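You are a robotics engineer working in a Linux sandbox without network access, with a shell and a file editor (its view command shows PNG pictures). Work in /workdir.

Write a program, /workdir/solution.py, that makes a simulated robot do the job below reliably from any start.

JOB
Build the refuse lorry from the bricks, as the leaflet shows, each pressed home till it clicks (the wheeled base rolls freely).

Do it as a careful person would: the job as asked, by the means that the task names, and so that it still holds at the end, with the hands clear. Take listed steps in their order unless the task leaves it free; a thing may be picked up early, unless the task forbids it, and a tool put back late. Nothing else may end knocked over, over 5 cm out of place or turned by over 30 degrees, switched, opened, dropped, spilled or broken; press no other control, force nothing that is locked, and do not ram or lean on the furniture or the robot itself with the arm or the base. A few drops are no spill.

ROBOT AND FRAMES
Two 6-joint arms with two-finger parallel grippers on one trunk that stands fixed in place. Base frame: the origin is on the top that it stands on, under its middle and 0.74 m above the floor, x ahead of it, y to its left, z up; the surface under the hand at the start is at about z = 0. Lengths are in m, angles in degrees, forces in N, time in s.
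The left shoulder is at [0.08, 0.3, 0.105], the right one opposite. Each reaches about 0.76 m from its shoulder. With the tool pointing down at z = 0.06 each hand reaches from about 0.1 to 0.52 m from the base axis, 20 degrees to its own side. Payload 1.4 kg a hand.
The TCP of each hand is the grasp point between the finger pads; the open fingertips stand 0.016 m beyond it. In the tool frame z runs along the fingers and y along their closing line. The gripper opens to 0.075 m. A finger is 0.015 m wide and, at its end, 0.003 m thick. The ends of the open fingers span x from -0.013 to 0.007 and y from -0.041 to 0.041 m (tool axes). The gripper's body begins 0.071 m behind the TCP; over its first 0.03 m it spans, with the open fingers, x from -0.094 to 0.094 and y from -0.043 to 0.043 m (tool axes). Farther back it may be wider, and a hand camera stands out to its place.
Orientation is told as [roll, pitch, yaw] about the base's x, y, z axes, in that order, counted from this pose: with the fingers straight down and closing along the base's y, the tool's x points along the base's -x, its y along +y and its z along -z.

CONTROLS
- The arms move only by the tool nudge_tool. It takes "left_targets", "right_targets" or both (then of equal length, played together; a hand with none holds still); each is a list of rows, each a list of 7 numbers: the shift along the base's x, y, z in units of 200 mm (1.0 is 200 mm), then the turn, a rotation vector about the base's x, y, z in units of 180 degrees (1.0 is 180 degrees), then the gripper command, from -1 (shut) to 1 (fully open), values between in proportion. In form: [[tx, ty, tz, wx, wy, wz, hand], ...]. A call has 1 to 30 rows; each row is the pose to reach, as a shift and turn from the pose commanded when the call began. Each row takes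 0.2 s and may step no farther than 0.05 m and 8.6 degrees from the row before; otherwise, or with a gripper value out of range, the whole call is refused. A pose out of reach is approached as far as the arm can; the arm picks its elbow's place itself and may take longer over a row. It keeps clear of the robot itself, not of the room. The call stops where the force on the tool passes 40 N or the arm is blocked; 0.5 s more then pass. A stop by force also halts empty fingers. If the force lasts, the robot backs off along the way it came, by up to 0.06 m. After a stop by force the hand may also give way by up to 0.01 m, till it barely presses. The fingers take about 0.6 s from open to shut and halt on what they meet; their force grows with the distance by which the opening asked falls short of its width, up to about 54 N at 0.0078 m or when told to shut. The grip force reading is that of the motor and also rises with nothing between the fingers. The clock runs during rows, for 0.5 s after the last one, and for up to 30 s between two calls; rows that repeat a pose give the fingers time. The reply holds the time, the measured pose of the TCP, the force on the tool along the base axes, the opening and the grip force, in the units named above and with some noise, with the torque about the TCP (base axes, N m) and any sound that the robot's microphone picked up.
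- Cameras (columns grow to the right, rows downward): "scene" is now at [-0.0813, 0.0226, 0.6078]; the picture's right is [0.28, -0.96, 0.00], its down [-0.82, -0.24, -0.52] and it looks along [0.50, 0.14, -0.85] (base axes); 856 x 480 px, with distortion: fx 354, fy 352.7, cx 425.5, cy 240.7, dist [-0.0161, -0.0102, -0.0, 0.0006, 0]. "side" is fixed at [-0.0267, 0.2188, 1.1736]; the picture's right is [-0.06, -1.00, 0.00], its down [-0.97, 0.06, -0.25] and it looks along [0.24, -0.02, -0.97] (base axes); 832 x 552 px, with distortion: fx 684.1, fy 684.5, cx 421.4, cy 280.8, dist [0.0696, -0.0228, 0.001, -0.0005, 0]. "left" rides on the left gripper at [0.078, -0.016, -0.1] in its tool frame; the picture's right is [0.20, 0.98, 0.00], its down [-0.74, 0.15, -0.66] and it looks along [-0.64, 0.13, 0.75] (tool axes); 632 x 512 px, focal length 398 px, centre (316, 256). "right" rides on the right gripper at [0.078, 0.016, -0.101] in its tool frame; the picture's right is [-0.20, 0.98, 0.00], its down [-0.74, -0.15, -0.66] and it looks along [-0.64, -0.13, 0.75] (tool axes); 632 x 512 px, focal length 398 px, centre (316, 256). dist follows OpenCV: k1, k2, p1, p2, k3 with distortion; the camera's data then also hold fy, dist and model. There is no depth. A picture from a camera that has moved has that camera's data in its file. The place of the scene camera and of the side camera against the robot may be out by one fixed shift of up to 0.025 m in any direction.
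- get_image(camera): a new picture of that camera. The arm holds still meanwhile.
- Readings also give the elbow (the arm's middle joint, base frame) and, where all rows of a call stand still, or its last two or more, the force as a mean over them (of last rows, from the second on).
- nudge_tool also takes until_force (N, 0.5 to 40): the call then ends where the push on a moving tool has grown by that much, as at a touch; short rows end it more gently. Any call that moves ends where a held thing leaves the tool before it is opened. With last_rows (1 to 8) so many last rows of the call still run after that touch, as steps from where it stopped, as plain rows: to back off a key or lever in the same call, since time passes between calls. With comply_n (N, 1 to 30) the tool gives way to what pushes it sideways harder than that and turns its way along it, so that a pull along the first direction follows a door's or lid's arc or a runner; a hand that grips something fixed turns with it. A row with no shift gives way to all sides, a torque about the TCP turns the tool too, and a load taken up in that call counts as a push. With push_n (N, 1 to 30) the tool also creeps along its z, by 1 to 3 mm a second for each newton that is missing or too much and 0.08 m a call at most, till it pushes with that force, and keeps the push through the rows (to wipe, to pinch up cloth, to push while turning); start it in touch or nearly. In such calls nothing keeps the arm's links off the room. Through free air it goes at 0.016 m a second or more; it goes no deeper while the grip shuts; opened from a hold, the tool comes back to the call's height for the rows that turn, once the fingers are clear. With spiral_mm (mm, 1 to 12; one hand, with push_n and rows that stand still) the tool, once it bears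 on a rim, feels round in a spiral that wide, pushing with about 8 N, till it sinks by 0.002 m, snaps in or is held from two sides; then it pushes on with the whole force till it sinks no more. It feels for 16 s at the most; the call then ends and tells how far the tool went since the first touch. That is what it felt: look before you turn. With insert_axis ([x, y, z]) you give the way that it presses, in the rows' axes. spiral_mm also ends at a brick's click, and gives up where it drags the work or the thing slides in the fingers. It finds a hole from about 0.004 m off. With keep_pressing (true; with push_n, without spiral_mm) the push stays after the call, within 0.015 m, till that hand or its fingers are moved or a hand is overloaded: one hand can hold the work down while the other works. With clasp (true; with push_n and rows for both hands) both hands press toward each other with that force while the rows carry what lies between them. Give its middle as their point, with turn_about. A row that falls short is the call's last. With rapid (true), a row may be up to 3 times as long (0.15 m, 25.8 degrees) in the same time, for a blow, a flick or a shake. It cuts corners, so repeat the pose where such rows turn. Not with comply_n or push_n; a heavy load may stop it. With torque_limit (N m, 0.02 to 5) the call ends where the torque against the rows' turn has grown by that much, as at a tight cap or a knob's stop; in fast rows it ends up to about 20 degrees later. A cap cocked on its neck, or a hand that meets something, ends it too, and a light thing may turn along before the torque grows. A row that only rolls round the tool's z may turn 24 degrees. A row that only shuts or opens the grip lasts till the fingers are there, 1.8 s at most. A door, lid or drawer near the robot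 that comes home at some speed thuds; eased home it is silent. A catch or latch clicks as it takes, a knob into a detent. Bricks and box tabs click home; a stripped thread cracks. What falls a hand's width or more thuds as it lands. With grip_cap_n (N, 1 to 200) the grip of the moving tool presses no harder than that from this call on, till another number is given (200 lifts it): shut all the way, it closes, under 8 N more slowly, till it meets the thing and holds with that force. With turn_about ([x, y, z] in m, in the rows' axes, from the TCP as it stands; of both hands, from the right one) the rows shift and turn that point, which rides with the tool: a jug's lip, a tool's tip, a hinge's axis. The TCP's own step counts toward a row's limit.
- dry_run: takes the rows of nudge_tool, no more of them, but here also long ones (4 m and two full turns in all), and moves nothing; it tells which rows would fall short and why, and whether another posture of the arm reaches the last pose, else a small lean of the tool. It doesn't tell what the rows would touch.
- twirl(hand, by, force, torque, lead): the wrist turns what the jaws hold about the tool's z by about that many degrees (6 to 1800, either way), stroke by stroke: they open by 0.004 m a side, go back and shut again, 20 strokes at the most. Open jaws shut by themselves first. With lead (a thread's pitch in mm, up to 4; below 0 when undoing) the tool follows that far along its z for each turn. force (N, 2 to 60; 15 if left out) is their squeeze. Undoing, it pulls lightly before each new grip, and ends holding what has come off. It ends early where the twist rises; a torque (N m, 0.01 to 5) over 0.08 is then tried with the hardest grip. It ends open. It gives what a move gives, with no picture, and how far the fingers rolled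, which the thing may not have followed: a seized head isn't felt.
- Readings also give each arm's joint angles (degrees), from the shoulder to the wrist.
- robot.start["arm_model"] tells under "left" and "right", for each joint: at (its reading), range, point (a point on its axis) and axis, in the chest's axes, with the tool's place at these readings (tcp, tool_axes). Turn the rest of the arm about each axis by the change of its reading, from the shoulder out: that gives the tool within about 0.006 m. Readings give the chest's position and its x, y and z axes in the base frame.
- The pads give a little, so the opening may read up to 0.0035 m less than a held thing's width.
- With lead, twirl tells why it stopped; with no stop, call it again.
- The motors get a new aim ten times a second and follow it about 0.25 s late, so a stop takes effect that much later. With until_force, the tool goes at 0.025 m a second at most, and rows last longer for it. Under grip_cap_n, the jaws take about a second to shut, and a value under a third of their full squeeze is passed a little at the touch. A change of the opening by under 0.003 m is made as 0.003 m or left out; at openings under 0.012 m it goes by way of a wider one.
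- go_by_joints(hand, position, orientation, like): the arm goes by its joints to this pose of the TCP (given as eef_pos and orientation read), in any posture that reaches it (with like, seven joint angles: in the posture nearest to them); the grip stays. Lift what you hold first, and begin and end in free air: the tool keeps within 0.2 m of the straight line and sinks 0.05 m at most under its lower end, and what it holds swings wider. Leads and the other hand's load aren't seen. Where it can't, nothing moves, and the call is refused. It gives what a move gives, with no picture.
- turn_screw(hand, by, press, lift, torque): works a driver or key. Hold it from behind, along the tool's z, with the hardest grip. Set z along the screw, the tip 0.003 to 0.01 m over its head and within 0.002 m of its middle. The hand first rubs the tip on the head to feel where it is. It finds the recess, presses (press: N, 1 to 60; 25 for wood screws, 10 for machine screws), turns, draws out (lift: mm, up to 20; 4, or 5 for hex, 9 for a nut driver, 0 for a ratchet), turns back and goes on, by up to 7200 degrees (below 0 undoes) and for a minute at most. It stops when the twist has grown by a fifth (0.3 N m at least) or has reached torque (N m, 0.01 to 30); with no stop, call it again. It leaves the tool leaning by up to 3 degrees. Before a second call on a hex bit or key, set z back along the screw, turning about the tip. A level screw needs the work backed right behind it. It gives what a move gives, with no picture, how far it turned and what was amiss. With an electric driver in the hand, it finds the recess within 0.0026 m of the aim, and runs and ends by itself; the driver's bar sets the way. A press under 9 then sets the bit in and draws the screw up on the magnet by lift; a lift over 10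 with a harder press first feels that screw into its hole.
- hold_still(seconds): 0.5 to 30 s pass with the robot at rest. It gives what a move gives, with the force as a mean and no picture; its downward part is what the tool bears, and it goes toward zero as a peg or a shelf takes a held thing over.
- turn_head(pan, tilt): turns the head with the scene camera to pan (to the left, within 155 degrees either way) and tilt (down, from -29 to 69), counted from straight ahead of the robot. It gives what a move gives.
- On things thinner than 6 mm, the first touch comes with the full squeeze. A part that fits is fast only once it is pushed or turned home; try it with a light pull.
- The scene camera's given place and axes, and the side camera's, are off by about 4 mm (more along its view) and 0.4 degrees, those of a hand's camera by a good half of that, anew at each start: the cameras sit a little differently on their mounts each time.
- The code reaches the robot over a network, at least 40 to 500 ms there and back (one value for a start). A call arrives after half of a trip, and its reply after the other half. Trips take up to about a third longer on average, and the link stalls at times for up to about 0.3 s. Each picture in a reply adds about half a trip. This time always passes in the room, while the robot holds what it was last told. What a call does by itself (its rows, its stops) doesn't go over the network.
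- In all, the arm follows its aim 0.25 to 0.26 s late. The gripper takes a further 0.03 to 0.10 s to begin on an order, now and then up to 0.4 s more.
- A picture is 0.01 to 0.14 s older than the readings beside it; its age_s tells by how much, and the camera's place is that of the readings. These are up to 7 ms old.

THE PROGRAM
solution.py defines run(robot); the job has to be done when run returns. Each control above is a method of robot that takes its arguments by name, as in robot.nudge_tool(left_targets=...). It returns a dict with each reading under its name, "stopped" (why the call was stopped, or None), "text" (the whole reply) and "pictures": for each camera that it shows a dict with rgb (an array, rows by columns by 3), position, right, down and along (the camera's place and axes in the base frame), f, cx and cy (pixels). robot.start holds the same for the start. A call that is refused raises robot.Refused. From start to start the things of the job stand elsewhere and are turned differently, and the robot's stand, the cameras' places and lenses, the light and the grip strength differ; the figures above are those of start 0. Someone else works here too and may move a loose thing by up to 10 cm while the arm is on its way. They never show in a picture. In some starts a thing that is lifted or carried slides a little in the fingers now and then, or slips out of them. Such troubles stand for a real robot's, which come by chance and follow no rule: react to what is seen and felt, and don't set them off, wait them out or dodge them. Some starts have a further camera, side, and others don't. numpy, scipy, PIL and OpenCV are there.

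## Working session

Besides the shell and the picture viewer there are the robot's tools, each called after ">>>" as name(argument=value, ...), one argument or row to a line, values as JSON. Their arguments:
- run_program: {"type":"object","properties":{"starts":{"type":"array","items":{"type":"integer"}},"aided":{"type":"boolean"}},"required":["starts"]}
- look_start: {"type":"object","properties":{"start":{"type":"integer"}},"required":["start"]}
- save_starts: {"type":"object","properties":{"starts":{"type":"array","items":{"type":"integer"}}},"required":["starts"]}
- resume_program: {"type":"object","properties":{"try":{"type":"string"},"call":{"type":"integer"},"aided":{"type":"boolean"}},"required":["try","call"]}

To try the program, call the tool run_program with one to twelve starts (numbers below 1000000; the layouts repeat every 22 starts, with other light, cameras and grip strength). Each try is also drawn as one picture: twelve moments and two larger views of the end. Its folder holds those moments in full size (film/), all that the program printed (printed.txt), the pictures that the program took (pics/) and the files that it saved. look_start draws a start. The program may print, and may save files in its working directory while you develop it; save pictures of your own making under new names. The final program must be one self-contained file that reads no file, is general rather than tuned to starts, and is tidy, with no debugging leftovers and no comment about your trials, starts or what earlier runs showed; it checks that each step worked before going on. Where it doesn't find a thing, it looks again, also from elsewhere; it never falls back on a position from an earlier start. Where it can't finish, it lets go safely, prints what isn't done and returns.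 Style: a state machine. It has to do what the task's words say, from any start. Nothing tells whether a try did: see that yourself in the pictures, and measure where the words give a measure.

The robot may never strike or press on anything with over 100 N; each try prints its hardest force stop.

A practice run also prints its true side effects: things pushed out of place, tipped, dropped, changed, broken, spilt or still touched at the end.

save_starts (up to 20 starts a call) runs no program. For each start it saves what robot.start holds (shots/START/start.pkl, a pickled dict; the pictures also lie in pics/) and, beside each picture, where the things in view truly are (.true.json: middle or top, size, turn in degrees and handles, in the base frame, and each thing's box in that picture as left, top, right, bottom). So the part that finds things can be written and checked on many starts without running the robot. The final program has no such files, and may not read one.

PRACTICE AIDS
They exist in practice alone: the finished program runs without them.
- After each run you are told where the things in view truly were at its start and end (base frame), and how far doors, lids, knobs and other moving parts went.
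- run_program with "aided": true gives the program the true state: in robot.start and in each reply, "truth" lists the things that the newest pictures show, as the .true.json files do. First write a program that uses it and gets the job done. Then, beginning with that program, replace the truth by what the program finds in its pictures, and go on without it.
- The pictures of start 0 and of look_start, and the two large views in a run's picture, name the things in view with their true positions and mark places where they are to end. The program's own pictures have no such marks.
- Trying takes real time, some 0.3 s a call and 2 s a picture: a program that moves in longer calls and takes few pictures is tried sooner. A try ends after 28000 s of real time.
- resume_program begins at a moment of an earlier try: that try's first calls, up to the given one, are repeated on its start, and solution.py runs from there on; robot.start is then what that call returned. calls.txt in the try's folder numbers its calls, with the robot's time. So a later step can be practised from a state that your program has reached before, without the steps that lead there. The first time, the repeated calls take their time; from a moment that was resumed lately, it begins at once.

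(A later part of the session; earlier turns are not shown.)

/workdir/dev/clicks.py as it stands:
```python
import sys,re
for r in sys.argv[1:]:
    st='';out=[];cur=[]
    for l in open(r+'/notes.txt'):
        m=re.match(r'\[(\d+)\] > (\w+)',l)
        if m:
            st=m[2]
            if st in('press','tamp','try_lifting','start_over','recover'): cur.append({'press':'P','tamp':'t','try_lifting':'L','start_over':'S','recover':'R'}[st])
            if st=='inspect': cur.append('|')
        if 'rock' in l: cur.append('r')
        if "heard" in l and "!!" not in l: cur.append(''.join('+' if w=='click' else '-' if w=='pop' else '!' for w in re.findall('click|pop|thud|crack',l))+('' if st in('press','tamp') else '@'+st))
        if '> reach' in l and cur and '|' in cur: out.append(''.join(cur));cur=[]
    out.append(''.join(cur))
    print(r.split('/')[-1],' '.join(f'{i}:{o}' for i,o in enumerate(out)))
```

>>> run_program(
  starts=[112,113,114,115,116,117,118,119,120,121,122,123],
)

```text
start 112: the program ran to its end; ended at 1375 s after 872 calls; force stops 0; side effects: none; picture: runs/048_start112/film.png
truly, at the start (base frame, m): dark grey wheeled base middle [0.397, 0.287, 0.018], turned 26.0 degrees; green two-by-four brick middle [0.421, 0.443, 0.012], turned -129.0 degrees; green two-by-four brick middle [0.197, 0.075, 0.012], turned -141.0 degrees; black two-by-four building plate middle [0.313, -0.247, 0.005], turned -27.0 degrees; black two-by-four building plate middle [0.22, -0.031, 0.005], turned 110.0 degrees; orange two-by-four brick middle [0.448, 0.048, 0.012], turned -118.0 degrees; white two-by-four building plate middle [0.154, 0.594, 0.005], turned -69.0 degrees; white two-by-four building plate middle [0.288,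 0.623, 0.005], turned 170.0 degrees; green two-by-four brick middle [0.427, 0.581, 0.012], turned 167.0 degrees; green two-by-four brick middle [0.129, 0.674, 0.012], turned 168.0 degrees; green two-by-four sloped brick middle [0.389, 0.163, 0.012], turned 105.0 degrees; green two-by-four brick middle [0.057, -0.093, 0.012], turned -72.0 degrees; orange one-by-four brick middle [0.298, 0.471, 0.012], turned -141.0 degrees; orange one-by-four brick middle [0.601, 0.555, 0.012], turned -51.0 degrees; white one-by-four window frame middle [0.422, 0.753, 0.021], turned -137.0 degrees; grey two-by-four building tile middle [0.449, 0.661, 0.003], turned -81.0 degrees
truly, at the end (base frame, m): dark grey wheeled base middle [0.376, 0.305, 0.018], turned 91.0 degrees; green two-by-four brick middle [0.36, 0.305, 0.044], turned 91.0 degrees; green two-by-four brick middle [0.392, 0.305, 0.044], turned -89.0 degrees; black two-by-four building plate middle [0.377, 0.257, 0.037], turned 1.0 degrees; black two-by-four building plate middle [0.376, 0.353, 0.037], turned 1.0 degrees; orange two-by-four brick middle [0.377, 0.257, 0.05], turned 1.0 degrees; white two-by-four building plate middle [0.376, 0.321, 0.057], turned 1.0 degrees; white two-by-four building plate middle [0.377, 0.289, 0.057], turned 1.0 degrees; green two-by-four brick middle [0.392, 0.306, 0.069], turned 91.0 degrees; green two-by-four brick middle [0.36, 0.305, 0.069], turned 91.0 degrees; green two-by-four sloped brick middle [0.376, 0.321, 0.089], turned 91.0 degrees; green two-by-four brick middle [0.377, 0.289, 0.089], turned -179.0 degrees; orange one-by-four brick middle [0.377, 0.265, 0.069], turned 1.0 degrees; orange one-by-four brick middle [0.377, 0.265, 0.089], turned -179.0 degrees; white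 one-by-four window frame middle [0.377, 0.249, 0.079], turned 1.0 degrees; grey two-by-four building tile middle [0.377, 0.289, 0.099], turned -179.0 degrees
[68] search: the right arm has no free way
[468] reach: the right arm has no free way
[776] bring: the left arm fell short: stopped in row 18 (left hand): the hel
[777] The blue 2x2 brick has fallen.
placed 20 clicks 20 calls 872 cpu 57

start 113: the program ran to its end; ended at 1564 s after 942 calls; force stops 0; side effects: none; picture: runs/048_start113/film.png
truly, at the start (base frame, m): dark grey wheeled base middle [0.338, 0.219, 0.018], turned 156.0 degrees; green two-by-four brick middle [0.278, 0.4, 0.012], turned 142.0 degrees; green two-by-four brick middle [0.321, -0.02, 0.012], turned -172.0 degrees; black two-by-four building plate middle [0.161, -0.142, 0.005], turned -177.0 degrees; black two-by-four building plate middle [0.398, 0.056, 0.005], turned 168.0 degrees; orange two-by-four brick middle [0.25, -0.117, 0.012], turned 105.0 degrees; white two-by-four building plate middle [0.254, 0.542, 0.005], turned -111.0 degrees; white two-by-four building plate middle [0.141, 0.41, 0.005], turned 4.0 degrees; green two-by-four brick middle [0.175, 0.667, 0.012], turned 179.0 degrees; green two-by-four brick middle [0.162, 0.245, 0.012], turned -62.0 degrees; green two-by-four sloped brick middle [0.181, 0.129, 0.012], turned -19.0 degrees; green two-by-four brick middle [0.1, 0.143, 0.012], turned 104.0 degrees; orange one-by-four brick middle [0.346, 0.492, 0.012], turned 178.0 degrees; orange one-by-four brick middle [0.152, 0.489, 0.012], turned -10.0 degrees; white one-by-four window frame middle [0.537, 0.47, 0.021], turned -94.0 degrees; grey two-by-four building tile middle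 [0.475, 0.597, 0.003], turned 45.0 degrees
truly, at the end (base frame, m): dark grey wheeled base middle [0.35, 0.224, 0.018], turned 71.0 degrees; green two-by-four brick middle [0.365, 0.219, 0.044], turned 71.0 degrees; green two-by-four brick middle [0.335, 0.229, 0.069], turned -109.0 degrees; black two-by-four building plate middle [0.335, 0.179, 0.037], turned 161.0 degrees; black two-by-four building plate middle [0.365, 0.27, 0.037], turned -19.0 degrees; orange two-by-four brick middle [0.335, 0.179, 0.05], turned 161.0 degrees; white two-by-four building plate middle [0.345, 0.209, 0.057], turned -19.0 degrees; white two-by-four building plate middle [0.355, 0.239, 0.057], turned -19.0 degrees; green two-by-four brick middle [0.345, 0.209, 0.089], turned 161.0 degrees; green two-by-four brick middle [0.335, 0.229, 0.044], turned -109.0 degrees; green two-by-four sloped brick middle [0.355, 0.239, 0.089], turned 71.0 degrees; green two-by-four brick middle [0.365, 0.219, 0.069], turned -109.0 degrees; orange one-by-four brick middle [0.337, 0.186, 0.069], turned -19.0 degrees; orange one-by-four brick middle [0.337, 0.186, 0.089], turned 161.0 degrees; white one-by-four window frame middle [0.332, 0.171, 0.079], turned 161.0 degrees; grey two-by-four building tile middle [0.345, 0.209, 0.099], turned 161.0 degrees
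[258] reach: the white plate is not where it was
[268] descend: the left arm fell short: None
[316] descend: the left arm fell short: None
[334] reach: the left arm has no free way
[384] reach: the left arm has no free way
[581] bring: the orange 1x4 brick sits badly in the fingers
placed 20 clicks 20 calls 942 cpu 49

start 114: the program ran to its end; ended at 1350 s after 886 calls; force stops 0; side effects: none; picture: runs/048_start114/film.png
truly, at the start (base frame, m): dark grey wheeled base middle [0.406, 0.267, 0.018], turned -41.0 degrees; green two-by-four brick middle [0.312, 0.398, 0.012], turned -14.0 degrees; green two-by-four brick middle [0.083, 0.035, 0.012], turned -75.0 degrees; black two-by-four building plate middle [0.389, -0.093, 0.005], turned 9.0 degrees; black two-by-four building plate middle [0.324, -0.205, 0.005], turned 116.0 degrees; orange two-by-four brick middle [0.429, 0.142, 0.012], turned 149.0 degrees; white two-by-four building plate middle [0.314, 0.619, 0.005], turned 136.0 degrees; white two-by-four building plate middle [0.228, 0.471, 0.005], turned 151.0 degrees; green two-by-four brick middle [0.593, 0.564, 0.012], turned -44.0 degrees; green two-by-four brick middle [0.455, 0.417, 0.012], turned 80.0 degrees; green two-by-four sloped brick middle [0.233, 0.278, 0.012], turned 112.0 degrees; green two-by-four brick middle [0.307, -0.016, 0.012], turned -139.0 degrees; orange one-by-four brick middle [0.317, 0.499, 0.012], turned -17.0 degrees; orange one-by-four brick middle [0.231, 0.738, 0.012], turned 112.0 degrees; white one-by-four window frame middle [0.388, 0.577, 0.021], turned 87.0 degrees; grey two-by-four building tile middle [0.317, 0.127, 0.003], turned 11.0 degrees
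truly, at the end (base frame, m): dark grey wheeled base middle [0.149, 0.602, 0.018], turned -18.0 degrees; green two-by-four brick middle [0.144, 0.587, 0.044], turned -18.0 degrees; green two-by-four brick middle [0.164, 0.597, 0.089], turned 72.0 degrees; black two-by-four building plate middle [0.103, 0.616, 0.037], turned -108.0 degrees; black two-by-four building plate middle [0.195, 0.587, 0.037], turned -108.0 degrees; orange two-by-four brick middle [0.195, 0.587, 0.05], turned -108.0 degrees; white two-by-four building plate middle [0.134, 0.607, 0.057], turned 72.0 degrees; white two-by-four building plate middle [0.164, 0.597, 0.057], turned -108.0 degrees; green two-by-four brick middle [0.154, 0.617, 0.069], turned -18.0 degrees; green two-by-four brick middle [0.154, 0.617, 0.044], turned 162.0 degrees; green two-by-four sloped brick middle [0.134, 0.607, 0.089], turned 162.0 degrees; green two-by-four brick middle [0.144, 0.587, 0.069], turned -18.0 degrees; orange one-by-four brick middle [0.187, 0.59, 0.069], turned -108.0 degrees; orange one-by-four brick middle [0.187, 0.59, 0.089], turned 72.0 degrees; white one-by-four window frame middle [0.203, 0.585, 0.079], turned 72.0 degrees; grey two-by-four building tile middle [0.164, 0.597, 0.099], turned 72.0 degrees
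[701] reach: the left arm has no free way
placed 20 clicks 20 calls 886 cpu 50

start 115: the program ran to its end; ended at 1886 s after 995 calls; force stops 0; side effects: none; picture: runs/048_start115/film.png
truly, at the start (base frame, m): dark grey wheeled base middle [0.412, 0.237, 0.018], turned 128.0 degrees; green two-by-four brick middle [0.375, 0.608, 0.012], turned 144.0 degrees; green two-by-four brick middle [0.461, 0.086, 0.012], turned -149.0 degrees; black two-by-four building plate middle [0.366, 0.081, 0.005], turned -17.0 degrees; black two-by-four building plate middle [0.28, -0.095, 0.005], turned -63.0 degrees; orange two-by-four brick middle [0.459, -0.067, 0.012], turned 56.0 degrees; white two-by-four building plate middle [0.161, 0.427, 0.005], turned -174.0 degrees; white two-by-four building plate middle [0.489, 0.366, 0.005], turned 102.0 degrees; green two-by-four brick middle [0.474, 0.511, 0.012], turned 151.0 degrees; green two-by-four brick middle [0.245, 0.395, 0.012], turned 83.0 degrees; green two-by-four sloped brick middle [0.163, -0.073, 0.012], turned -64.0 degrees; green two-by-four brick middle [0.278, 0.265, 0.012], turned 76.0 degrees; orange one-by-four brick middle [0.09, 0.493, 0.012], turned 42.0 degrees; orange one-by-four brick middle [0.24, 0.184, 0.012], turned 153.0 degrees; white one-by-four window frame middle [0.515, 0.649, 0.021], turned 76.0 degrees; grey two-by-four building tile middle [0.394, 0.773, 0.003], turned -86.0 degrees
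truly, at the end (base frame, m): dark grey wheeled base middle [0.393, 0.247, 0.018], turned 78.0 degrees; green two-by-four brick middle [0.389, 0.231, 0.089], turned 168.0 degrees; green two-by-four brick middle [0.377, 0.25, 0.069], turned -102.0 degrees; black two-by-four building plate middle [0.402, 0.294, 0.037], turned 168.0 degrees; black two-by-four building plate middle [0.383, 0.2, 0.037], turned -12.0 degrees; orange two-by-four brick middle [0.383, 0.2, 0.05], turned -12.0 degrees; white two-by-four building plate middle [0.389, 0.231, 0.057], turned -12.0 degrees; white two-by-four building plate middle [0.396, 0.262, 0.057], turned -12.0 degrees; green two-by-four brick middle [0.408, 0.243, 0.069], turned 78.0 degrees; green two-by-four brick middle [0.408, 0.243, 0.044], turned 78.0 degrees; green two-by-four sloped brick middle [0.396, 0.262, 0.089], turned 78.0 degrees; green two-by-four brick middle [0.377, 0.25, 0.044], turned 78.0 degrees; orange one-by-four brick middle [0.384, 0.208, 0.089], turned 168.0 degrees; orange one-by-four brick middle [0.384, 0.208, 0.069], turned 168.0 degrees; white one-by-four window frame middle [0.381, 0.192, 0.079], turned 168.0 degrees; grey two-by-four building tile middle [0.389, 0.231, 0.099], turned -12.0 degrees
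[164] reach: the black plate is not where it was
[642] descend: the fingers did not get down beside the grey tile
CAP
placed 15 clicks 15 calls 996 cpu 49

start 116: the program ran to its end; ended at 1362 s after 882 calls; force stops 0; side effects: none; picture: runs/048_start116/film.png
truly, at the start (base frame, m): dark grey wheeled base middle [0.322, 0.168, 0.018], turned 0.0 degrees; green two-by-four brick middle [0.341, 0.502, 0.012], turned -50.0 degrees; green two-by-four brick middle [0.142, 0.224, 0.012], turned 33.0 degrees; black two-by-four building plate middle [0.322, -0.238, 0.005], turned -22.0 degrees; black two-by-four building plate middle [0.25, -0.005, 0.005], turned -66.0 degrees; orange two-by-four brick middle [0.144, -0.114, 0.012], turned 29.0 degrees; white two-by-four building plate middle [0.117, 0.432, 0.005], turned 102.0 degrees; white two-by-four building plate middle [0.156, 0.588, 0.005], turned 139.0 degrees; green two-by-four brick middle [0.251, 0.702, 0.012], turned 62.0 degrees; green two-by-four brick middle [0.297, 0.59, 0.012], turned -77.0 degrees; green two-by-four sloped brick middle [0.185, 0.103, 0.012], turned -131.0 degrees; green two-by-four brick middle [0.235, -0.246, 0.012], turned 47.0 degrees; orange one-by-four brick middle [0.228, 0.492, 0.012], turned -34.0 degrees; orange one-by-four brick middle [0.33, 0.304, 0.012], turned -162.0 degrees; white one-by-four window frame middle [0.231, 0.404, 0.021], turned -90.0 degrees; grey two-by-four building tile middle [0.354, 0.416, 0.003], turned -124.0 degrees
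truly, at the end (base frame, m): dark grey wheeled base middle [0.365, 0.208, 0.018], turned 71.0 degrees; green two-by-four brick middle [0.349, 0.213, 0.044], turned -109.0 degrees; green two-by-four brick middle [0.38, 0.203, 0.069], turned 71.0 degrees; black two-by-four building plate middle [0.349, 0.163, 0.037], turned -19.0 degrees; black two-by-four building plate middle [0.38, 0.254, 0.037], turned 161.0 degrees; orange two-by-four brick middle [0.349, 0.163, 0.05], turned -19.0 degrees; white two-by-four building plate middle [0.359, 0.193, 0.057], turned -19.0 degrees; white two-by-four building plate middle [0.37, 0.223, 0.057], turned 161.0 degrees; green two-by-four brick middle [0.349, 0.213, 0.069], turned 71.0 degrees; green two-by-four brick middle [0.38, 0.203, 0.044], turned -109.0 degrees; green two-by-four sloped brick middle [0.37, 0.223, 0.089], turned 71.0 degrees; green two-by-four brick middle [0.359, 0.193, 0.089], turned -19.0 degrees; orange one-by-four brick middle [0.351, 0.17, 0.069], turned 161.0 degrees; orange one-by-four brick middle [0.351, 0.171, 0.089], turned -19.0 degrees; white one-by-four window frame middle [0.346, 0.155, 0.079], turned 161.0 degrees; grey two-by-four building tile middle [0.359, 0.193, 0.099], turned 161.0 degrees
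[292] descend: the white plate is not where it was
[367] reach: the left arm has no free way
[497] grip: the orange 1x4 brick does not show in the hand
[498] The orange 1x4 brick has fallen.
[849] put_down: the left arm fell short: stopped in row 5 (left hand): the h
[850] The yellow round brick has fallen.
placed 20 clicks 20 calls 882 cpu 49

start 117: the program ran to its end; ended at 1731 s after 899 calls; force stops 1, the hardest at 40 N; side effects: none; picture: runs/048_start117/film.png
truly, at the start (base frame, m): dark grey wheeled base middle [0.331, 0.231, 0.018], turned -24.0 degrees; green two-by-four brick middle [0.257, 0.462, 0.012], turned 100.0 degrees; green two-by-four brick middle [0.149, 0.11, 0.012], turned 114.0 degrees; black two-by-four building plate middle [0.577, -0.08, 0.005], turned -78.0 degrees; black two-by-four building plate middle [0.443, -0.088, 0.005], turned -8.0 degrees; orange two-by-four brick middle [0.379, 0.039, 0.012], turned 26.0 degrees; white two-by-four building plate middle [0.471, 0.343, 0.005], turned -147.0 degrees; white two-by-four building plate middle [0.309, 0.626, 0.005], turned 169.0 degrees; green two-by-four brick middle [0.522, 0.655, 0.012], turned -6.0 degrees; green two-by-four brick middle [0.504, 0.524, 0.012], turned 89.0 degrees; green two-by-four sloped brick middle [0.283, 0.036, 0.012], turned 99.0 degrees; green two-by-four brick middle [0.328, -0.15, 0.012], turned -63.0 degrees; orange one-by-four brick middle [0.135, 0.416, 0.012], turned 28.0 degrees; orange one-by-four brick middle [0.215, 0.752, 0.012], turned 51.0 degrees; white one-by-four window frame middle [0.441, 0.699, 0.021], turned -15.0 degrees; grey two-by-four building tile middle [0.452, 0.425, 0.003], turned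 -21.0 degrees
truly, at the end (base frame, m): dark grey wheeled base middle [0.338, 0.244, 0.018], turned -102.0 degrees; green two-by-four brick middle [0.323, 0.248, 0.044], turned 77.0 degrees; green two-by-four brick middle [0.354, 0.241, 0.044], turned -102.0 degrees; black two-by-four building plate middle [0.328, 0.198, 0.037], turned -13.0 degrees; black two-by-four building plate middle [0.349, 0.291, 0.037], turned 168.0 degrees; orange two-by-four brick middle [0.328, 0.198, 0.05], turned -13.0 degrees; white two-by-four building plate middle [0.335, 0.229, 0.057], turned -13.0 degrees; white two-by-four building plate middle [0.342, 0.26, 0.057], turned 168.0 degrees; green two-by-four brick middle [0.335, 0.229, 0.089], turned -13.0 degrees; green two-by-four brick middle [0.323, 0.248, 0.069], turned -102.0 degrees; green two-by-four sloped brick middle [0.342, 0.26, 0.089], turned 77.0 degrees; green two-by-four brick middle [0.354, 0.241, 0.069], turned 77.0 degrees; orange one-by-four brick middle [0.33, 0.205, 0.089], turned 167.0 degrees; orange one-by-four brick middle [0.33, 0.205, 0.069], turned -12.0 degrees; white one-by-four window frame middle [0.326, 0.19, 0.079], turned 167.0 degrees; grey two-by-four building tile middle [0.335, 0.229, 0.099], turned 168.0 degrees
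[197] descend: the black plate is not where it was
[529] bring: the orange 1x4 brick sits badly in the fingers
[785] bring: the blue 2x2 brick sits badly in the fingers
placed 20 clicks 20 calls 899 cpu 48

start 118: the program ran to its end; ended at 1903 s after 1127 calls; force stops 0; side effects: none; picture: runs/048_start118/film.png
truly, at the start (base frame, m): dark grey wheeled base middle [0.312, 0.183, 0.018], turned -84.0 degrees; green two-by-four brick middle [0.269, 0.365, 0.012], turned 37.0 degrees; green two-by-four brick middle [0.419, 0.178, 0.012], turned -63.0 degrees; black two-by-four building plate middle [0.174, 0.113, 0.005], turned 4.0 degrees; black two-by-four building plate middle [0.28, -0.131, 0.005], turned 144.0 degrees; orange two-by-four brick middle [0.417, 0.063, 0.012], turned 42.0 degrees; white two-by-four building plate middle [0.592, 0.463, 0.005], turned 133.0 degrees; white two-by-four building plate middle [0.196, 0.31, 0.005], turned -89.0 degrees; green two-by-four brick middle [0.414, 0.295, 0.012], turned -25.0 degrees; green two-by-four brick middle [0.245, 0.691, 0.012], turned -128.0 degrees; green two-by-four sloped brick middle [0.172, 0.212, 0.012], turned -127.0 degrees; green two-by-four brick middle [0.21, -0.232, 0.012], turned -96.0 degrees; orange one-by-four brick middle [0.103, 0.558, 0.012], turned 35.0 degrees; orange one-by-four brick middle [0.142, 0.41, 0.012], turned 27.0 degrees; white one-by-four window frame middle [0.202, 0.569, 0.021], turned 55.0 degrees; grey two-by-four building tile middle [0.226, 0.459, 0.003], turned -159.0 degrees
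truly, at the end (base frame, m): dark grey wheeled base middle [0.344, 0.196, 0.018], turned -113.0 degrees; green two-by-four brick middle [0.329, 0.203, 0.044], turned -113.0 degrees; green two-by-four brick middle [0.359, 0.19, 0.069], turned 67.0 degrees; black two-by-four building plate middle [0.363, 0.24, 0.037], turned 157.0 degrees; black two-by-four building plate middle [0.325, 0.152, 0.037], turned 157.0 degrees; orange two-by-four brick middle [0.325, 0.152, 0.05], turned 156.0 degrees; white two-by-four building plate middle [0.35, 0.211, 0.057], turned 157.0 degrees; white two-by-four building plate middle [0.338, 0.182, 0.057], turned -23.0 degrees; green two-by-four brick middle [0.329, 0.203, 0.069], turned 66.0 degrees; green two-by-four brick middle [0.359, 0.19, 0.044], turned -113.0 degrees; green two-by-four sloped brick middle [0.35, 0.211, 0.089], turned 67.0 degrees; green two-by-four brick middle [0.338, 0.181, 0.089], turned 157.0 degrees; orange one-by-four brick middle [0.328, 0.159, 0.069], turned 157.0 degrees; orange one-by-four brick middle [0.328, 0.159, 0.089], turned -24.0 degrees; white one-by-four window frame middle [0.322, 0.145, 0.079], turned 156.0 degrees; grey two-by-four building tile middle [0.338, 0.181, 0.099], turned -24.0 degrees
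[535] grip: the left arm fell short: None
[648] reach: the left arm has no free way
[689] reach: the left arm has no free way
[708] descend: the left arm fell short: None
[715] descend: the left arm fell short: None
[969] descend: the blue 2x2 brick is not where it was
[978] descend: the blue 2x2 brick is not where it was
placed 20 clicks 20 calls 1127 cpu 59

start 119: the program ran to its end; ended at 661 s after 504 calls; force stops 0; side effects: none; picture: runs/048_start119/film.png
truly, at the start (base frame, m): dark grey wheeled base middle [0.329, 0.262, 0.018], turned 81.0 degrees; green two-by-four brick middle [0.318, 0.416, 0.012], turned -102.0 degrees; green two-by-four brick middle [0.42, -0.027, 0.012], turned -99.0 degrees; black two-by-four building plate middle [0.47, -0.139, 0.005], turned -14.0 degrees; black two-by-four building plate middle [0.12, -0.053, 0.005], turned 154.0 degrees; orange two-by-four brick middle [0.42, 0.158, 0.012], turned -5.0 degrees; white two-by-four building plate middle [0.218, 0.646, 0.005], turned -152.0 degrees; white two-by-four building plate middle [0.445, 0.546, 0.005], turned -179.0 degrees; green two-by-four brick middle [0.369, 0.681, 0.012], turned 104.0 degrees; green two-by-four brick middle [0.24, 0.519, 0.012], turned -40.0 degrees; green two-by-four sloped brick middle [0.265, -0.027, 0.012], turned -60.0 degrees; green two-by-four brick middle [0.413, 0.091, 0.012], turned 43.0 degrees; orange one-by-four brick middle [0.425, 0.469, 0.012], turned -150.0 degrees; orange one-by-four brick middle [0.232, 0.286, 0.012], turned 129.0 degrees; white one-by-four window frame middle [0.213, 0.362, 0.021], turned -43.0 degrees; grey two-by-four building tile middle [0.45, 0.345, 0.003], turned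 -138.0 degrees
truly, at the end (base frame, m): dark grey wheeled base middle [0.343, 0.21, 0.018], turned 72.0 degrees; green two-by-four brick middle [0.359, 0.205, 0.044], turned -108.0 degrees; green two-by-four brick middle [0.42, -0.027, 0.012], turned -99.0 degrees; black two-by-four building plate middle [0.157, -0.002, 0.005], turned -18.0 degrees; black two-by-four building plate middle [0.359, 0.255, 0.037], turned -18.0 degrees; orange two-by-four brick middle [0.249, 0.062, 0.012], turned 38.0 degrees; white two-by-four building plate middle [0.218, 0.646, 0.005], turned -152.0 degrees; white two-by-four building plate middle [0.445, 0.546, 0.005], turned -179.0 degrees; green two-by-four brick middle [0.369, 0.681, 0.012], turned 104.0 degrees; green two-by-four brick middle [0.24, 0.519, 0.012], turned -40.0 degrees; green two-by-four sloped brick middle [0.265, -0.027, 0.012], turned -60.0 degrees; green two-by-four brick middle [0.328, 0.215, 0.044], turned 72.0 degrees; orange one-by-four brick middle [0.425, 0.469, 0.012], turned -150.0 degrees; orange one-by-four brick middle [0.232, 0.286, 0.012], turned 129.0 degrees; white one-by-four window frame middle [0.213, 0.362, 0.021], turned -43.0 degrees; grey two-by-four building tile middle [0.45, 0.345, 0.003], turned -138.0 degrees
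CAP
placed 3 clicks 3 calls 505 cpu 30

start 120: the program ran to its end; ended at 1955 s after 1185 calls; force stops 0; side effects: none; picture: runs/048_start120/film.png
truly, at the start (base frame, m): dark grey wheeled base middle [0.37, 0.083, 0.018], turned -3.0 degrees; green two-by-four brick middle [0.318, 0.224, 0.012], turned 20.0 degrees; green two-by-four brick middle [0.209, 0.027, 0.012], turned 65.0 degrees; black two-by-four building plate middle [0.164, -0.311, 0.005], turned 89.0 degrees; black two-by-four building plate middle [0.32, -0.408, 0.005], turned 104.0 degrees; orange two-by-four brick middle [0.419, -0.076, 0.012], turned -100.0 degrees; white two-by-four building plate middle [0.322, 0.295, 0.005], turned -8.0 degrees; white two-by-four building plate middle [0.406, 0.248, 0.005], turned 77.0 degrees; green two-by-four brick middle [0.059, 0.512, 0.012], turned 124.0 degrees; green two-by-four brick middle [0.453, 0.357, 0.012], turned -20.0 degrees; green two-by-four sloped brick middle [0.351, -0.21, 0.012], turned -80.0 degrees; green two-by-four brick middle [0.155, -0.115, 0.012], turned 99.0 degrees; orange one-by-four brick middle [0.112, 0.052, 0.012], turned -52.0 degrees; orange one-by-four brick middle [0.357, 0.414, 0.012], turned -119.0 degrees; white one-by-four window frame middle [0.247, 0.253, 0.021], turned 69.0 degrees; grey two-by-four building tile middle [0.229, 0.4, 0.003], turned -157.0 degrees
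truly, at the end (base frame, m): dark grey wheeled base middle [0.328, 0.093, 0.018], turned 54.0 degrees; green two-by-four brick middle [0.315, 0.102, 0.044], turned 54.0 degrees; green two-by-four brick middle [0.315, 0.102, 0.069], turned -126.0 degrees; black two-by-four building plate middle [0.356, 0.131, 0.037], turned -36.0 degrees; black two-by-four building plate middle [0.3, 0.054, 0.037], turned -36.0 degrees; orange two-by-four brick middle [0.3, 0.054, 0.05], turned -36.0 degrees; white two-by-four building plate middle [0.318, 0.08, 0.057], turned 144.0 degrees; white two-by-four building plate middle [0.337, 0.106, 0.057], turned -36.0 degrees; green two-by-four brick middle [0.341, 0.083, 0.044], turned -126.0 degrees; green two-by-four brick middle [0.318, 0.08, 0.089], turned -36.0 degrees; green two-by-four sloped brick middle [0.337, 0.106, 0.089], turned 54.0 degrees; green two-by-four brick middle [0.341, 0.083, 0.069], turned -126.0 degrees; orange one-by-four brick middle [0.304, 0.06, 0.089], turned 144.0 degrees; orange one-by-four brick middle [0.304, 0.06, 0.069], turned 144.0 degrees; white one-by-four window frame middle [0.295, 0.047, 0.079], turned 144.0 degrees; grey two-by-four building tile middle [0.318, 0.08, 0.099], turned -36.0 degrees
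[233] reach: the right arm has no free way
[1103] try_lifting: the lorry has slipped from under the part
placed 20 clicks 20 calls 1185 cpu 72

start 121: the program ran to its end; ended at 1638 s after 974 calls; force stops 0; side effects: none; picture: runs/048_start121/film.png
truly, at the start (base frame, m): dark grey wheeled base middle [0.356, 0.227, 0.018], turned -73.0 degrees; green two-by-four brick middle [0.485, 0.253, 0.012], turned -133.0 degrees; green two-by-four brick middle [0.401, -0.121, 0.012], turned 71.0 degrees; black two-by-four building plate middle [0.335, 0.057, 0.005], turned -173.0 degrees; black two-by-four building plate middle [0.384, -0.015, 0.005], turned -178.0 degrees; orange two-by-four brick middle [0.477, -0.016, 0.012], turned -140.0 degrees; white two-by-four building plate middle [0.267, 0.678, 0.005], turned -86.0 degrees; white two-by-four building plate middle [0.413, 0.419, 0.005], turned -148.0 degrees; green two-by-four brick middle [0.585, 0.614, 0.012], turned -83.0 degrees; green two-by-four brick middle [0.158, 0.429, 0.012], turned 126.0 degrees; green two-by-four sloped brick middle [0.164, 0.185, 0.012], turned 135.0 degrees; green two-by-four brick middle [0.154, 0.068, 0.012], turned 64.0 degrees; orange one-by-four brick middle [0.132, 0.646, 0.012], turned 65.0 degrees; orange one-by-four brick middle [0.187, 0.348, 0.012], turned -176.0 degrees; white one-by-four window frame middle [0.437, 0.525, 0.021], turned -83.0 degrees; grey two-by-four building tile middle [0.612, 0.517, 0.003], turned 53.0 degrees
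truly, at the end (base frame, m): dark grey wheeled base middle [0.356, 0.246, 0.018], turned -102.0 degrees; green two-by-four brick middle [0.341, 0.25, 0.044], turned 78.0 degrees; green two-by-four brick middle [0.372, 0.243, 0.069], turned -102.0 degrees; black two-by-four building plate middle [0.366, 0.293, 0.037], turned -12.0 degrees; black two-by-four building plate middle [0.346, 0.199, 0.037], turned 168.0 degrees; orange two-by-four brick middle [0.346, 0.199, 0.05], turned -12.0 degrees; white two-by-four building plate middle [0.36, 0.262, 0.057], turned -12.0 degrees; white two-by-four building plate middle [0.353, 0.231, 0.057], turned -12.0 degrees; green two-by-four brick middle [0.353, 0.231, 0.089], turned 168.0 degrees; green two-by-four brick middle [0.341, 0.25, 0.069], turned -102.0 degrees; green two-by-four sloped brick middle [0.36, 0.262, 0.089], turned 78.0 degrees; green two-by-four brick middle [0.372, 0.243, 0.044], turned -102.0 degrees; orange one-by-four brick middle [0.348, 0.207, 0.069], turned 168.0 degrees; orange one-by-four brick middle [0.348, 0.207, 0.089], turned -12.0 degrees; white one-by-four window frame middle [0.345, 0.192, 0.079], turned -12.0 degrees; grey two-by-four building tile middle [0.353, 0.231, 0.099], turned 168.0 degrees
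placed 20 clicks 20 calls 974 cpu 49

start 122: the program ran to its end; ended at 413 s after 360 calls; force stops 6, the hardest at 48 N; side effects: none; picture: runs/048_start122/film.png
truly, at the start (base frame, m): dark grey wheeled base middle [0.314, -0.135, 0.018], turned 73.0 degrees; green two-by-four brick middle [0.164, 0.086, 0.012], turned -136.0 degrees; green two-by-four brick middle [0.36, -0.485, 0.012], turned -32.0 degrees; black two-by-four building plate middle [0.425, -0.191, 0.005], turned -56.0 degrees; black two-by-four building plate middle [0.183, -0.416, 0.005], turned -85.0 degrees; orange two-by-four brick middle [0.379, 0.024, 0.012], turned -42.0 degrees; white two-by-four building plate middle [0.085, 0.106, 0.005], turned -65.0 degrees; white two-by-four building plate middle [0.261, 0.025, 0.005], turned -66.0 degrees; green two-by-four brick middle [0.208, 0.377, 0.012], turned -80.0 degrees; green two-by-four brick middle [0.361, 0.32, 0.012], turned -4.0 degrees; green two-by-four sloped brick middle [0.365, -0.384, 0.012], turned 92.0 degrees; green two-by-four brick middle [0.279, -0.272, 0.012], turned 98.0 degrees; orange one-by-four brick middle [0.434, 0.118, 0.012], turned 9.0 degrees; orange one-by-four brick middle [0.354, 0.205, 0.012], turned -76.0 degrees; white one-by-four window frame middle [0.239, 0.137, 0.021], turned 85.0 degrees; grey two-by-four building tile middle [0.518, 0.186, 0.003], turned -27.0 degrees
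truly, at the end (base frame, m): dark grey wheeled base middle [0.314, -0.135, 0.018], turned 73.0 degrees; green two-by-four brick middle [0.164, 0.086, 0.012], turned -136.0 degrees; green two-by-four brick middle [0.36, -0.485, 0.012], turned -32.0 degrees; black two-by-four building plate middle [0.425, -0.191, 0.005], turned -56.0 degrees; black two-by-four building plate middle [0.183, -0.416, 0.005], turned -85.0 degrees; orange two-by-four brick middle [0.379, 0.024, 0.012], turned -42.0 degrees; white two-by-four building plate middle [0.085, 0.106, 0.005], turned -65.0 degrees; white two-by-four building plate middle [0.261, 0.025, 0.005], turned -66.0 degrees; green two-by-four brick middle [0.208, 0.377, 0.012], turned -80.0 degrees; green two-by-four brick middle [0.361, 0.32, 0.012], turned -4.0 degrees; green two-by-four sloped brick middle [0.365, -0.384, 0.012], turned 92.0 degrees; green two-by-four brick middle [0.279, -0.272, 0.012], turned 98.0 degrees; orange one-by-four brick middle [0.434, 0.118, 0.012], turned 9.0 degrees; orange one-by-four brick middle [0.354, 0.205, 0.012], turned -76.0 degrees; white one-by-four window frame middle [0.239, 0.137, 0.021], turned 85.0 degrees; grey two-by-four building tile middle [0.518, 0.186, 0.003], turned -27.0 degrees
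[176] search: not found: wheeled base, green 2x4 brick, green sloped brick, 
[336] search: the left arm fell short: None
[353] search: the left arm fell short: None
CAP
placed 0 clicks 0 calls 361 cpu 27

start 123: the program ran to its end; ended at 1404 s after 878 calls; force stops 0; side effects: none; picture: runs/048_start123/film.png
truly, at the start (base frame, m): dark grey wheeled base middle [0.326, 0.237, 0.018], turned -82.0 degrees; green two-by-four brick middle [0.091, 0.578, 0.012], turned 30.0 degrees; green two-by-four brick middle [0.206, 0.304, 0.012], turned 97.0 degrees; black two-by-four building plate middle [0.429, -0.018, 0.005], turned -152.0 degrees; black two-by-four building plate middle [0.377, -0.136, 0.005], turned -142.0 degrees; orange two-by-four brick middle [0.345, -0.236, 0.012], turned 171.0 degrees; white two-by-four building plate middle [0.591, 0.62, 0.005], turned 91.0 degrees; white two-by-four building plate middle [0.252, 0.397, 0.005], turned -13.0 degrees; green two-by-four brick middle [0.189, 0.588, 0.012], turned 152.0 degrees; green two-by-four brick middle [0.527, 0.536, 0.012], turned -42.0 degrees; green two-by-four sloped brick middle [0.136, 0.037, 0.012], turned 64.0 degrees; green two-by-four brick middle [0.219, 0.166, 0.012], turned 16.0 degrees; orange one-by-four brick middle [0.158, 0.455, 0.012], turned 51.0 degrees; orange one-by-four brick middle [0.299, 0.527, 0.012], turned 116.0 degrees; white one-by-four window frame middle [0.273, 0.618, 0.021], turned -174.0 degrees; grey two-by-four building tile middle [0.409, 0.477, 0.003], turned -6.0 degrees
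truly, at the end (base frame, m): dark grey wheeled base middle [0.362, 0.212, 0.018], turned -109.0 degrees; green two-by-four brick middle [0.347, 0.217, 0.069], turned -109.0 degrees; green two-by-four brick middle [0.377, 0.207, 0.069], turned -109.0 degrees; black two-by-four building plate middle [0.377, 0.258, 0.037], turned -19.0 degrees; black two-by-four building plate middle [0.347, 0.167, 0.037], turned -19.0 degrees; orange two-by-four brick middle [0.347, 0.167, 0.05], turned -19.0 degrees; white two-by-four building plate middle [0.367, 0.228, 0.057], turned 161.0 degrees; white two-by-four building plate middle [0.357, 0.197, 0.057], turned 161.0 degrees; green two-by-four brick middle [0.377, 0.207, 0.044], turned 71.0 degrees; green two-by-four brick middle [0.357, 0.197, 0.089], turned 161.0 degrees; green two-by-four sloped brick middle [0.367, 0.228, 0.089], turned 71.0 degrees; green two-by-four brick middle [0.347, 0.217, 0.044], turned 71.0 degrees; orange one-by-four brick middle [0.349, 0.175, 0.069], turned 161.0 degrees; orange one-by-four brick middle [0.349, 0.175, 0.089], turned -19.0 degrees; white one-by-four window frame middle [0.344, 0.16, 0.079], turned -19.0 degrees; grey two-by-four building tile middle [0.357, 0.197, 0.099], turned 161.0 degrees
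[144] reach: the black plate is not where it was
placed 20 clicks 20 calls 878 cpu 46
```

```bash
cd /workdir; python3 dev/clicks.py runs/048_* | sed 's/[0-9]*:P+| *//g' | cut -c1-200; echo; echo == 115; awk '/Step 8: the grey/{f=1} f' runs/048_start115/notes.txt | grep "> reach\|##\|put \|dragged\|off by" | cut -c1-150 | head -20; echo == 119; awk '/Step 3: the black/{f=1} f' runs/048_start119/notes.txt | grep "> reach\|##\|put \|dragged\|off by" | cut -c1-150 | head -20; echo == 122; cat runs/048_start122/notes.txt | sed "s/'t: [0-9.]*', //; s/\"[a-z]* joints allow[^\"]*\", //" | cut -c1-220 | head -30
```

```text
048_start112 0:RP+| 10:RP+| 17:!@bringRP+| 
048_start113 5:RRPr|t+ 6:RRRP+| 7:RP+| 8:RRP+| 9:Pr+| 10:Pr+| 11:RP+| 14:Pr|t+ 
048_start114 2:Pr+| 5:Pr|t+ 16:RP+| 
048_start115 3:RP+| 9:Pr+| 10:Pr+| 14:RPr|t+ 15:
048_start116 6:RP+| 8:RP+| 9:Pr+| 11:RP+| 19:RP+|
048_start117 3:RP+| 5:Pr|t+ 9:Pr+| 10:Pr+| 11:RP+| 17:RP+| 19:P+-|t+
048_start118 9:RPr|t+ 11:RP+| 12:RRRRRP+| 13:PLPLPLP+| 14:PrLP+| 16:Pr+| 17:RRP+| 19:P+-|t+
048_start119 3:
048_start120 2:RP+| 10:Pr+| 18:PLPLRP+| 19:Pr+-|t+
048_start121 2:Pr+| 9:Pr+| 19:Pr+-|t+
048_start122 0:RRR
048_start123 2:RPr+| 4:Pr+| 10:Pr+| 14:PLP+| 16:P+-|t+ 

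== 115
[695] ## Step 8: the grey tile is in its place.
[705] > reach 40 right orange plate [ 0.49 -0.17 29.01] tilt 0 w 0.064 to [  0.16  -0.   -18.43]
[718] put [ 0.6 -0.7  0.3  0.1  0.2  0.1] [-0.3  0.   4.1]
[721] > reach 40 right orange plate [  0.16  -0.   -18.49] tilt 0 w 0.064 to [  0.16  -0.   -18.43]
[735] put [-0.2  1.  -0.1  0.2  0.2 -0.2] [0.3 0.7 5.9]
[738] > reach 41 right orange plate [  0.16  -0.   -18.38] tilt 0 w 0.064 to [  0.16  -0.   -18.43]
[751] put [-0.3 -0.9 -0.   0.1  0.1  0.2] [-1.4  1.8  5. ]
[754] > reach 41 right orange plate [  0.16  -0.   -18.97] tilt 0 w 0.064 to [  0.16  -0.   -18.43]
[767] put [ 0.7  1.1 -0.4  0.3  0.3 -0.1] [-0.9  0.2  3.9]
[770] > reach 42 right orange plate [  0.16  -0.   -18.35] tilt 0 w 0.064 to [  0.16  -0.   -18.43]
[783] put [ 0.4  0.8 -0.1  0.2  0.3 -0. ] [-1.   0.7  4.9]
[786] > reach 42 right orange plate [  0.16  -0.   -18.71] tilt 0 w 0.064 to [  0.16  -0.   -18.43]
[799] put [ 0.8  0.4 -0.7  0.1  0.2  0.2] [0.4 0.7 6.3]
[802] > reach 43 right orange plate [  0.16  -0.   -18.37] tilt 0 w 0.064 to [  0.16  -0.   -18.43]
[815] put [-0.3 -0.4 -0.5  0.1  0.1  0.1] [0.2 0.8 5.6]
[818] > reach 43 right orange plate [  0.16  -0.   -18.44] tilt 0 w 0.064 to [  0.16  -0.   -18.43]
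[831] put [ 0.8  1.3 -0.3  0.   0.1 -0.1] [1.2 0.9 4.8]
[834] > reach 44 right orange plate [  0.16  -0.   -18.26] tilt 0 w 0.064 to [  0.16  -0.   -18.43]
[847] put [ 0.7  1.  -0.6 -0.   0.1 -0.1] [1.3 0.9 5.5]
[850] > reach 44 right orange plate [  0.16  -0.   -18.24] tilt 0 w 0.064 to [  0.16  -0.   -18.43]
== 119
[204] ## Step 3: the black plate is in its place.
[204] > reach 18 right black plate [  0.47  -0.14 165.9 ] tilt 0 w 0.064 to [  0.16  -0.   161.57]
[218] put [ 2.3  0.7 -0.1 -0.1  0.2 -0. ] [ 0.  -0.3  3.5]
[221] > reach 19 right black plate [  0.16  -0.   161.77] tilt 0 w 0.064 to [  0.16  -0.   161.57]
[235] put [ 1.5 -0.3  0.3 -0.2  0.1 -0. ] [0.  0.6 3.7]
[238] > reach 19 right black plate [  0.16  -0.   161.55] tilt 0 w 0.064 to [  0.16  -0.   161.57]
[252] put [ 0.7 -0.1  0.4 -0.2  0.2  0. ] [0.3 0.3 5.2]
[255] > reach 20 right black plate [  0.16  -0.   161.51] tilt 0 w 0.064 to [  0.16  -0.   161.57]
[269] put [ 1.4 -0.9  0.5 -0.   0.1  0. ] [1.2 0.  4.6]
[272] > reach 21 right black plate [  0.16  -0.   161.6 ] tilt 0 w 0.064 to [  0.16  -0.   161.57]
[286] put [ 1.8  0.7  0.5 -0.3  0.3 -0.2] [-0.8  0.   4.7]
[289] > reach 21 right black plate [  0.16  -0.   160.92] tilt 0 w 0.064 to [  0.16  -0.   161.57]
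[303] put [ 1.7 -0.3  0.2 -0.1  0.4  0.1] [-0.7  0.7  4.8]
[306] > reach 22 right black plate [  0.16  -0.   161.97] tilt 0 w 0.064 to [  0.16  -0.   161.57]
[320] put [ 1.3  0.8  0.4 -0.1  0.2 -0.2] [0.5 1.2 4.4]
[323] > reach 23 right black plate [  0.16  -0.   161.02] tilt 0 w 0.064 to [  0.16  -0.   161.57]
[337] put [ 1.4 -0.2  0.3 -0.2  0.3 -0.1] [-1.7  0.3  4.7]
[340] > reach 23 right black plate [  0.16  -0.   161.59] tilt 0 w 0.064 to [  0.16  -0.   161.57]
[353] put [ 0.7  0.9  0.2  0.   0.1 -0.2] [-0.3 -0.7  6.8]
[356] > reach 24 right black plate [  0.16  -0.   161.46] tilt 0 w 0.064 to [  0.16  -0.   161.57]
== 122
[0] > view_room 0
[8] > search 2
[9] !! nudge_tool ['stops so far: 1, the hardest at 40 N', 'stopped in row 8 (left hand): the force on the tool passed its limit at 40 N (the readings are from after the stop); the commanded pose is now the measured one'
[9] reaches: the left arm fell short: stopped in row 8 (left hand): the force on the tool passed its limit at 40 N (the readings are from after the stop); the commanded pose is now the measured one
[11] !! nudge_tool ['stops so far: 2, the hardest at 48 N', 'stopped in row 6 (left hand): the force on the tool passed its limit at 48 N (the readings are from after the stop); the commanded pose is now the measured one
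[11] reaches: the left arm fell short: stopped in row 6 (left hand): the force on the tool passed its limit at 48 N (the readings are from after the stop); the commanded pose is now the measured one
[13] !! nudge_tool ['stops so far: 3, the hardest at 48 N', 'stopped in row 8 (left hand): the force on the tool passed its limit at 48 N (the readings are from after the stop); the commanded pose is now the measured one
[13] reaches: the left arm fell short: stopped in row 8 (left hand): the force on the tool passed its limit at 48 N (the readings are from after the stop); the commanded pose is now the measured one
[15] !! nudge_tool ['the left forearm leant on something, up to 40 N', 'hardest press of base, trunk or arm so far: 34 N', 'stops so far: 4, the hardest at 48 N', 'stopped in row 7 (left hand): the arm was blocked (hand 
[15] reaches: the left arm fell short: stopped in row 7 (left hand): the arm was blocked (hand on something outside); the commanded pose is now the measured one
[17] !! nudge_tool ['the left forearm leant on something, up to 48 N', 'hardest press of base, trunk or arm so far: 39 N', 'stops so far: 5, the hardest at 48 N', 'stopped in row 5 (left hand): the arm was blocked (forea
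[17] reaches: the left arm fell short: stopped in row 5 (left hand): the arm was blocked (forearm on something outside); the commanded pose is now the measured one
[19] !! nudge_tool ['the left forearm leant on something, up to 19 N', 'hardest press of base, trunk or arm so far: 39 N', 'stops so far: 6, the hardest at 48 N', 'stopped in row 9 (left hand): the force on the tool pass
[19] reaches: the left arm fell short: stopped in row 9 (left hand): the force on the tool passed its limit at 42 N (the readings are from after the stop); the commanded pose is now the measured one
[21] !! nudge_tool ['the left forearm leant on something, up to 37 N', 'hardest press of base, trunk or arm so far: 39 N', 'stops so far: 7, the hardest at 48 N', 'stopped in row 4 (left hand): the arm was blocked (forea
[21] reaches: the left arm fell short: stopped in row 4 (left hand): the arm was blocked (forearm on something outside); the commanded pose is now the measured one
[22] !! go_by_joints ['the left forearm leant on something, up to 9 N', 'hardest press of base, trunk or arm so far: 39 N', 'stops so far: 8, the hardest at 48 N', 'stopped (left hand): the force on the tool passed its l
[23] !! nudge_tool ['the left forearm leant on something, up to 11 N', 'hardest press of base, trunk or arm so far: 39 N', 'stops so far: 9, the hardest at 48 N', 'stopped in row 17 (left hand): the force on the tool pas
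[23] reaches: the left arm fell short: stopped in row 17 (left hand): the force on the tool passed its limit at 43 N (the readings are from after the stop); the commanded pose is now the measured one
[25] !! nudge_tool ['the left forearm leant on something, up to 39 N', 'hardest press of base, trunk or arm so far: 39 N', 'stops so far: 10, the hardest at 48 N', 'stopped in row 8 (left hand): the arm was blocked (fore
[25] reaches: the left arm fell short: stopped in row 8 (left hand): the arm was blocked (forearm on something outside); the commanded pose is now the measured one
[27] !! nudge_tool ['the left forearm leant on something, up to 45 N', 'hardest press of base, trunk or arm so far: 44 N', 'stops so far: 11, the hardest at 48 N', 'stopped in row 13 (left hand): the arm was blocked (for
[27] reaches: the left arm fell short: stopped in row 13 (left hand): the arm was blocked (forearm on something outside); the commanded pose is now the measured one
[29] !! nudge_tool ['the left forearm leant on something, up to 16 N', 'hardest press of base, trunk or arm so far: 44 N', 'stops so far: 12, the hardest at 48 N', 'stopped in row 9 (left hand): the arm was blocked (hand
[29] reaches: the left arm fell short: stopped in row 9 (left hand): the arm was blocked (hand on something outside); the commanded pose is now the measured one
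[31] !! nudge_tool ['the left forearm leant on something, up to 36 N', 'hardest press of base, trunk or arm so far: 44 N', 'stops so far: 13, the hardest at 48 N', 'stopped in row 7 (left hand): the arm was blocked (fore
[31] reaches: the left arm fell short: stopped in row 7 (left hand): the arm was blocked (forearm on something outside); the commanded pose is now the measured one
[33] !! nudge_tool ['the left forearm leant on something, up to 48 N', 'hardest press of base, trunk or arm so far: 46 N', 'stops so far: 14, the hardest at 48 N', 'stopped in row 5 (left hand): the arm was blocked (fore
[33] reaches: the left arm fell short: stopped in row 5 (left hand): the arm was blocked (forearm on something outside); the commanded pose is now the measured one
[36] !! nudge_tool ['the left forearm leant on something, up to 46 N', 'hardest press of base, trunk or arm so far: 46 N', 'stops so far: 15, the hardest at 48 N', 'stopped in row 5 (left hand): the arm was blocked (fore
```

```bash
cd /workdir && cat dev/src/44_room.py && python3 dev/pics.py runs/048_start122 1 8 1 2 0.7 && sed -n 1,12p runs/048_start122/calls.txt
```

```text
# ---------------------------------------------------------------- the room

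class Trouble(Exception):
    """A step did not go as planned."""


class Room:
    """The table, the walls round it, the leaflet and the robot's own fixed parts, from the head's pictures."""

    CELL, SURE = 4 * MM, 8 * MM
    LEAFLET_WIDTH, LEAFLET_DEPTH, LEAFLET_HEIGHT = 0.42, 0.149, 0.257
    BINS_HEIGHT = 0.22

    def __init__(self, views, feet):
        self.views, self.feet = views, feet
        self.doubt = 30 * MM
        self.plates = [box((-0.036, -0.101, 0), (0.036, 0.101, 0.01)).moved(shift(*foot[:2])) for foot in feet]
        self.mast = [box((-0.045, -0.045, 0), (0.045, 0.045, 0.09)), box((-0.03, -0.03, 0), (0.03, 0.03, 0.6)),
                     box((-0.17, -0.1, 0.5), (0.06, 0.1, 0.75))]
        self.measure()

    def is_table(self, points):
        return np.any([view.sample(view.colours["table"], points) for view in self.views], axis=0)

    def measure(self):
        axis = np.arange(-1.2, 1.2, self.CELL)
        grid = np.dstack(np.meshgrid(axis, axis, indexing="ij") + (np.zeros((len(axis),) * 2),))
        mask = cv2.morphologyEx(self.is_table(grid).astype(np.uint8), cv2.MORPH_OPEN, np.ones((4, 4)))
        _, labels, stats, _ = cv2.connectedComponentsWithStats(mask)
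        largest = 1 + stats[1:, cv2.CC_STAT_AREA].argmax()
        points = grid[labels == largest]
        turn = wrap(cv2.minAreaRect(points[:, :2].astype(np.float32))[2] * DEG, np.pi / 2)
        self.frame = flat(0, 0, turn)
        self.low, self.high = np.percentile(apply(inv(self.frame), points), [0.1, 99.9], axis=0)
        self.fixtures = self.walls() + [self.find_leaflet()]

    def walls(self):
        """The edges away from the robot count as walls; behind the left arm stand bins, higher than the table."""
        own = apply(inv(self.frame), self.feet)
        walls = [box((-2, 0, -2), (self.low[0], 2, self.BINS_HEIGHT)).moved(self.frame)]
        for axis, sign in itertools.product((0, 1), (-1, 1)):
            edge = (self.high if sign > 0 else self.low)[axis]
            if sign > 0 or own[:, axis].min() - edge > 0.25:
                low, high = np.full(3, -2.0), np.full(3, 2.0)
                (low if sign > 0 else high)[axis] = edge
                walls.append(box(low, high).moved(self.frame))
        return walls

    def on_table(self, points, inset=0.0):
        local = apply(inv(self.frame), points)[..., :2]
        return ((local > self.low[:2] + inset) & (local < self.high[:2] - inset)).all(-1)

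    def is_open(self, points, margin=0.0):
        """Which of these points on the table have nothing fixed within the margin."""
        fixed = Obstacles((self.fixtures + self.plates + self.mast, margin))
        level = points.reshape(-1, 3) * [1, 1, 0] + 5 * MM * UP
        return self.on_table(points, margin) & (fixed.distance(level) > 0).reshape(points.shape[:-1])

    def find_leaflet(self):
        """Its foot is the stretch of its width that has the table before it and hides the table behind it."""
        xs, ys = np.arange(0.15, 1.0, self.CELL), np.arange(-1.0, 1.0, self.CELL)
        grid = np.dstack(np.meshgrid(xs, ys, indexing="ij") + (np.zeros((len(xs), len(ys))),))
        span = int(self.LEAFLET_WIDTH / self.CELL)
        best = (-1, None)
        for turn in np.arange(-30, 30.1, 1.0) * DEG:
            points = grid @ rz(turn).T
            table = self.is_table(points)
            hidden = ~table & self.on_table(points, 0.01)
            step = cv2.blur((table[:-2] & hidden[2:]).astype(np.float32), (span, 2))
            i, j = np.unravel_index(step.argmax(), step.shape)
            best = max(best, (step[i, j], pose(rz(turn), points[i + 1, j])), key=lambda found: found[0])
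        if best[0] < 0.35:
            raise Trouble("the leaflet is not in sight")
        half = self.LEAFLET_WIDTH / 2 + 10 * MM
        side = [(-10 * MM, 0), (self.LEAFLET_DEPTH - 10 * MM, self.LEAFLET_HEIGHT), (0.3, self.LEAFLET_HEIGHT), (0.3, 0)]
        return Solid([(x, y, z) for x, z in side for y in (-half, half)]).moved(best[1])

    def register(self, things):
        """Shifts the head's camera so that the bright parts fall on their colours, then measures anew."""
        bright = [thing for thing in things if thing.kind.colour not in ("dark", "pale")]
        if len(bright) < 5:
            return
        steps = np.arange(-33, 34, 3) * MM
        shifts = np.array(list(itertools.product(steps, repeat=3)))
        votes = np.zeros(len(shifts))
        for view, colour in itertools.product(self.views, {thing.kind.colour for thing in bright}):
            soft = cv2.GaussianBlur(view.colours[colour].astype(np.float32), (0, 0), 5)
            for thing in (thing for thing in bright if thing.kind.colour == colour):
                votes += view.sample(soft, apply(thing.place(), UP * thing.kind.height * 0.6) - shifts)
        for view in self.views:
            view.camera = shift(*shifts[votes.argmax()]) @ view.camera
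        self.doubt = self.SURE
        self.measure()
1 5.1 s nudge_tool
2 10.4 s nudge_tool
3 12.2 s turn_head
4 12.6 s get_image
5 14.6 s turn_head
6 15.0 s get_image
7 17.0 s turn_head
8 17.4 s get_image
9 21.6 s nudge_tool
10 22.8 s go_by_joints
11 24.8 s nudge_tool
12 25.9 s go_by_joints
```

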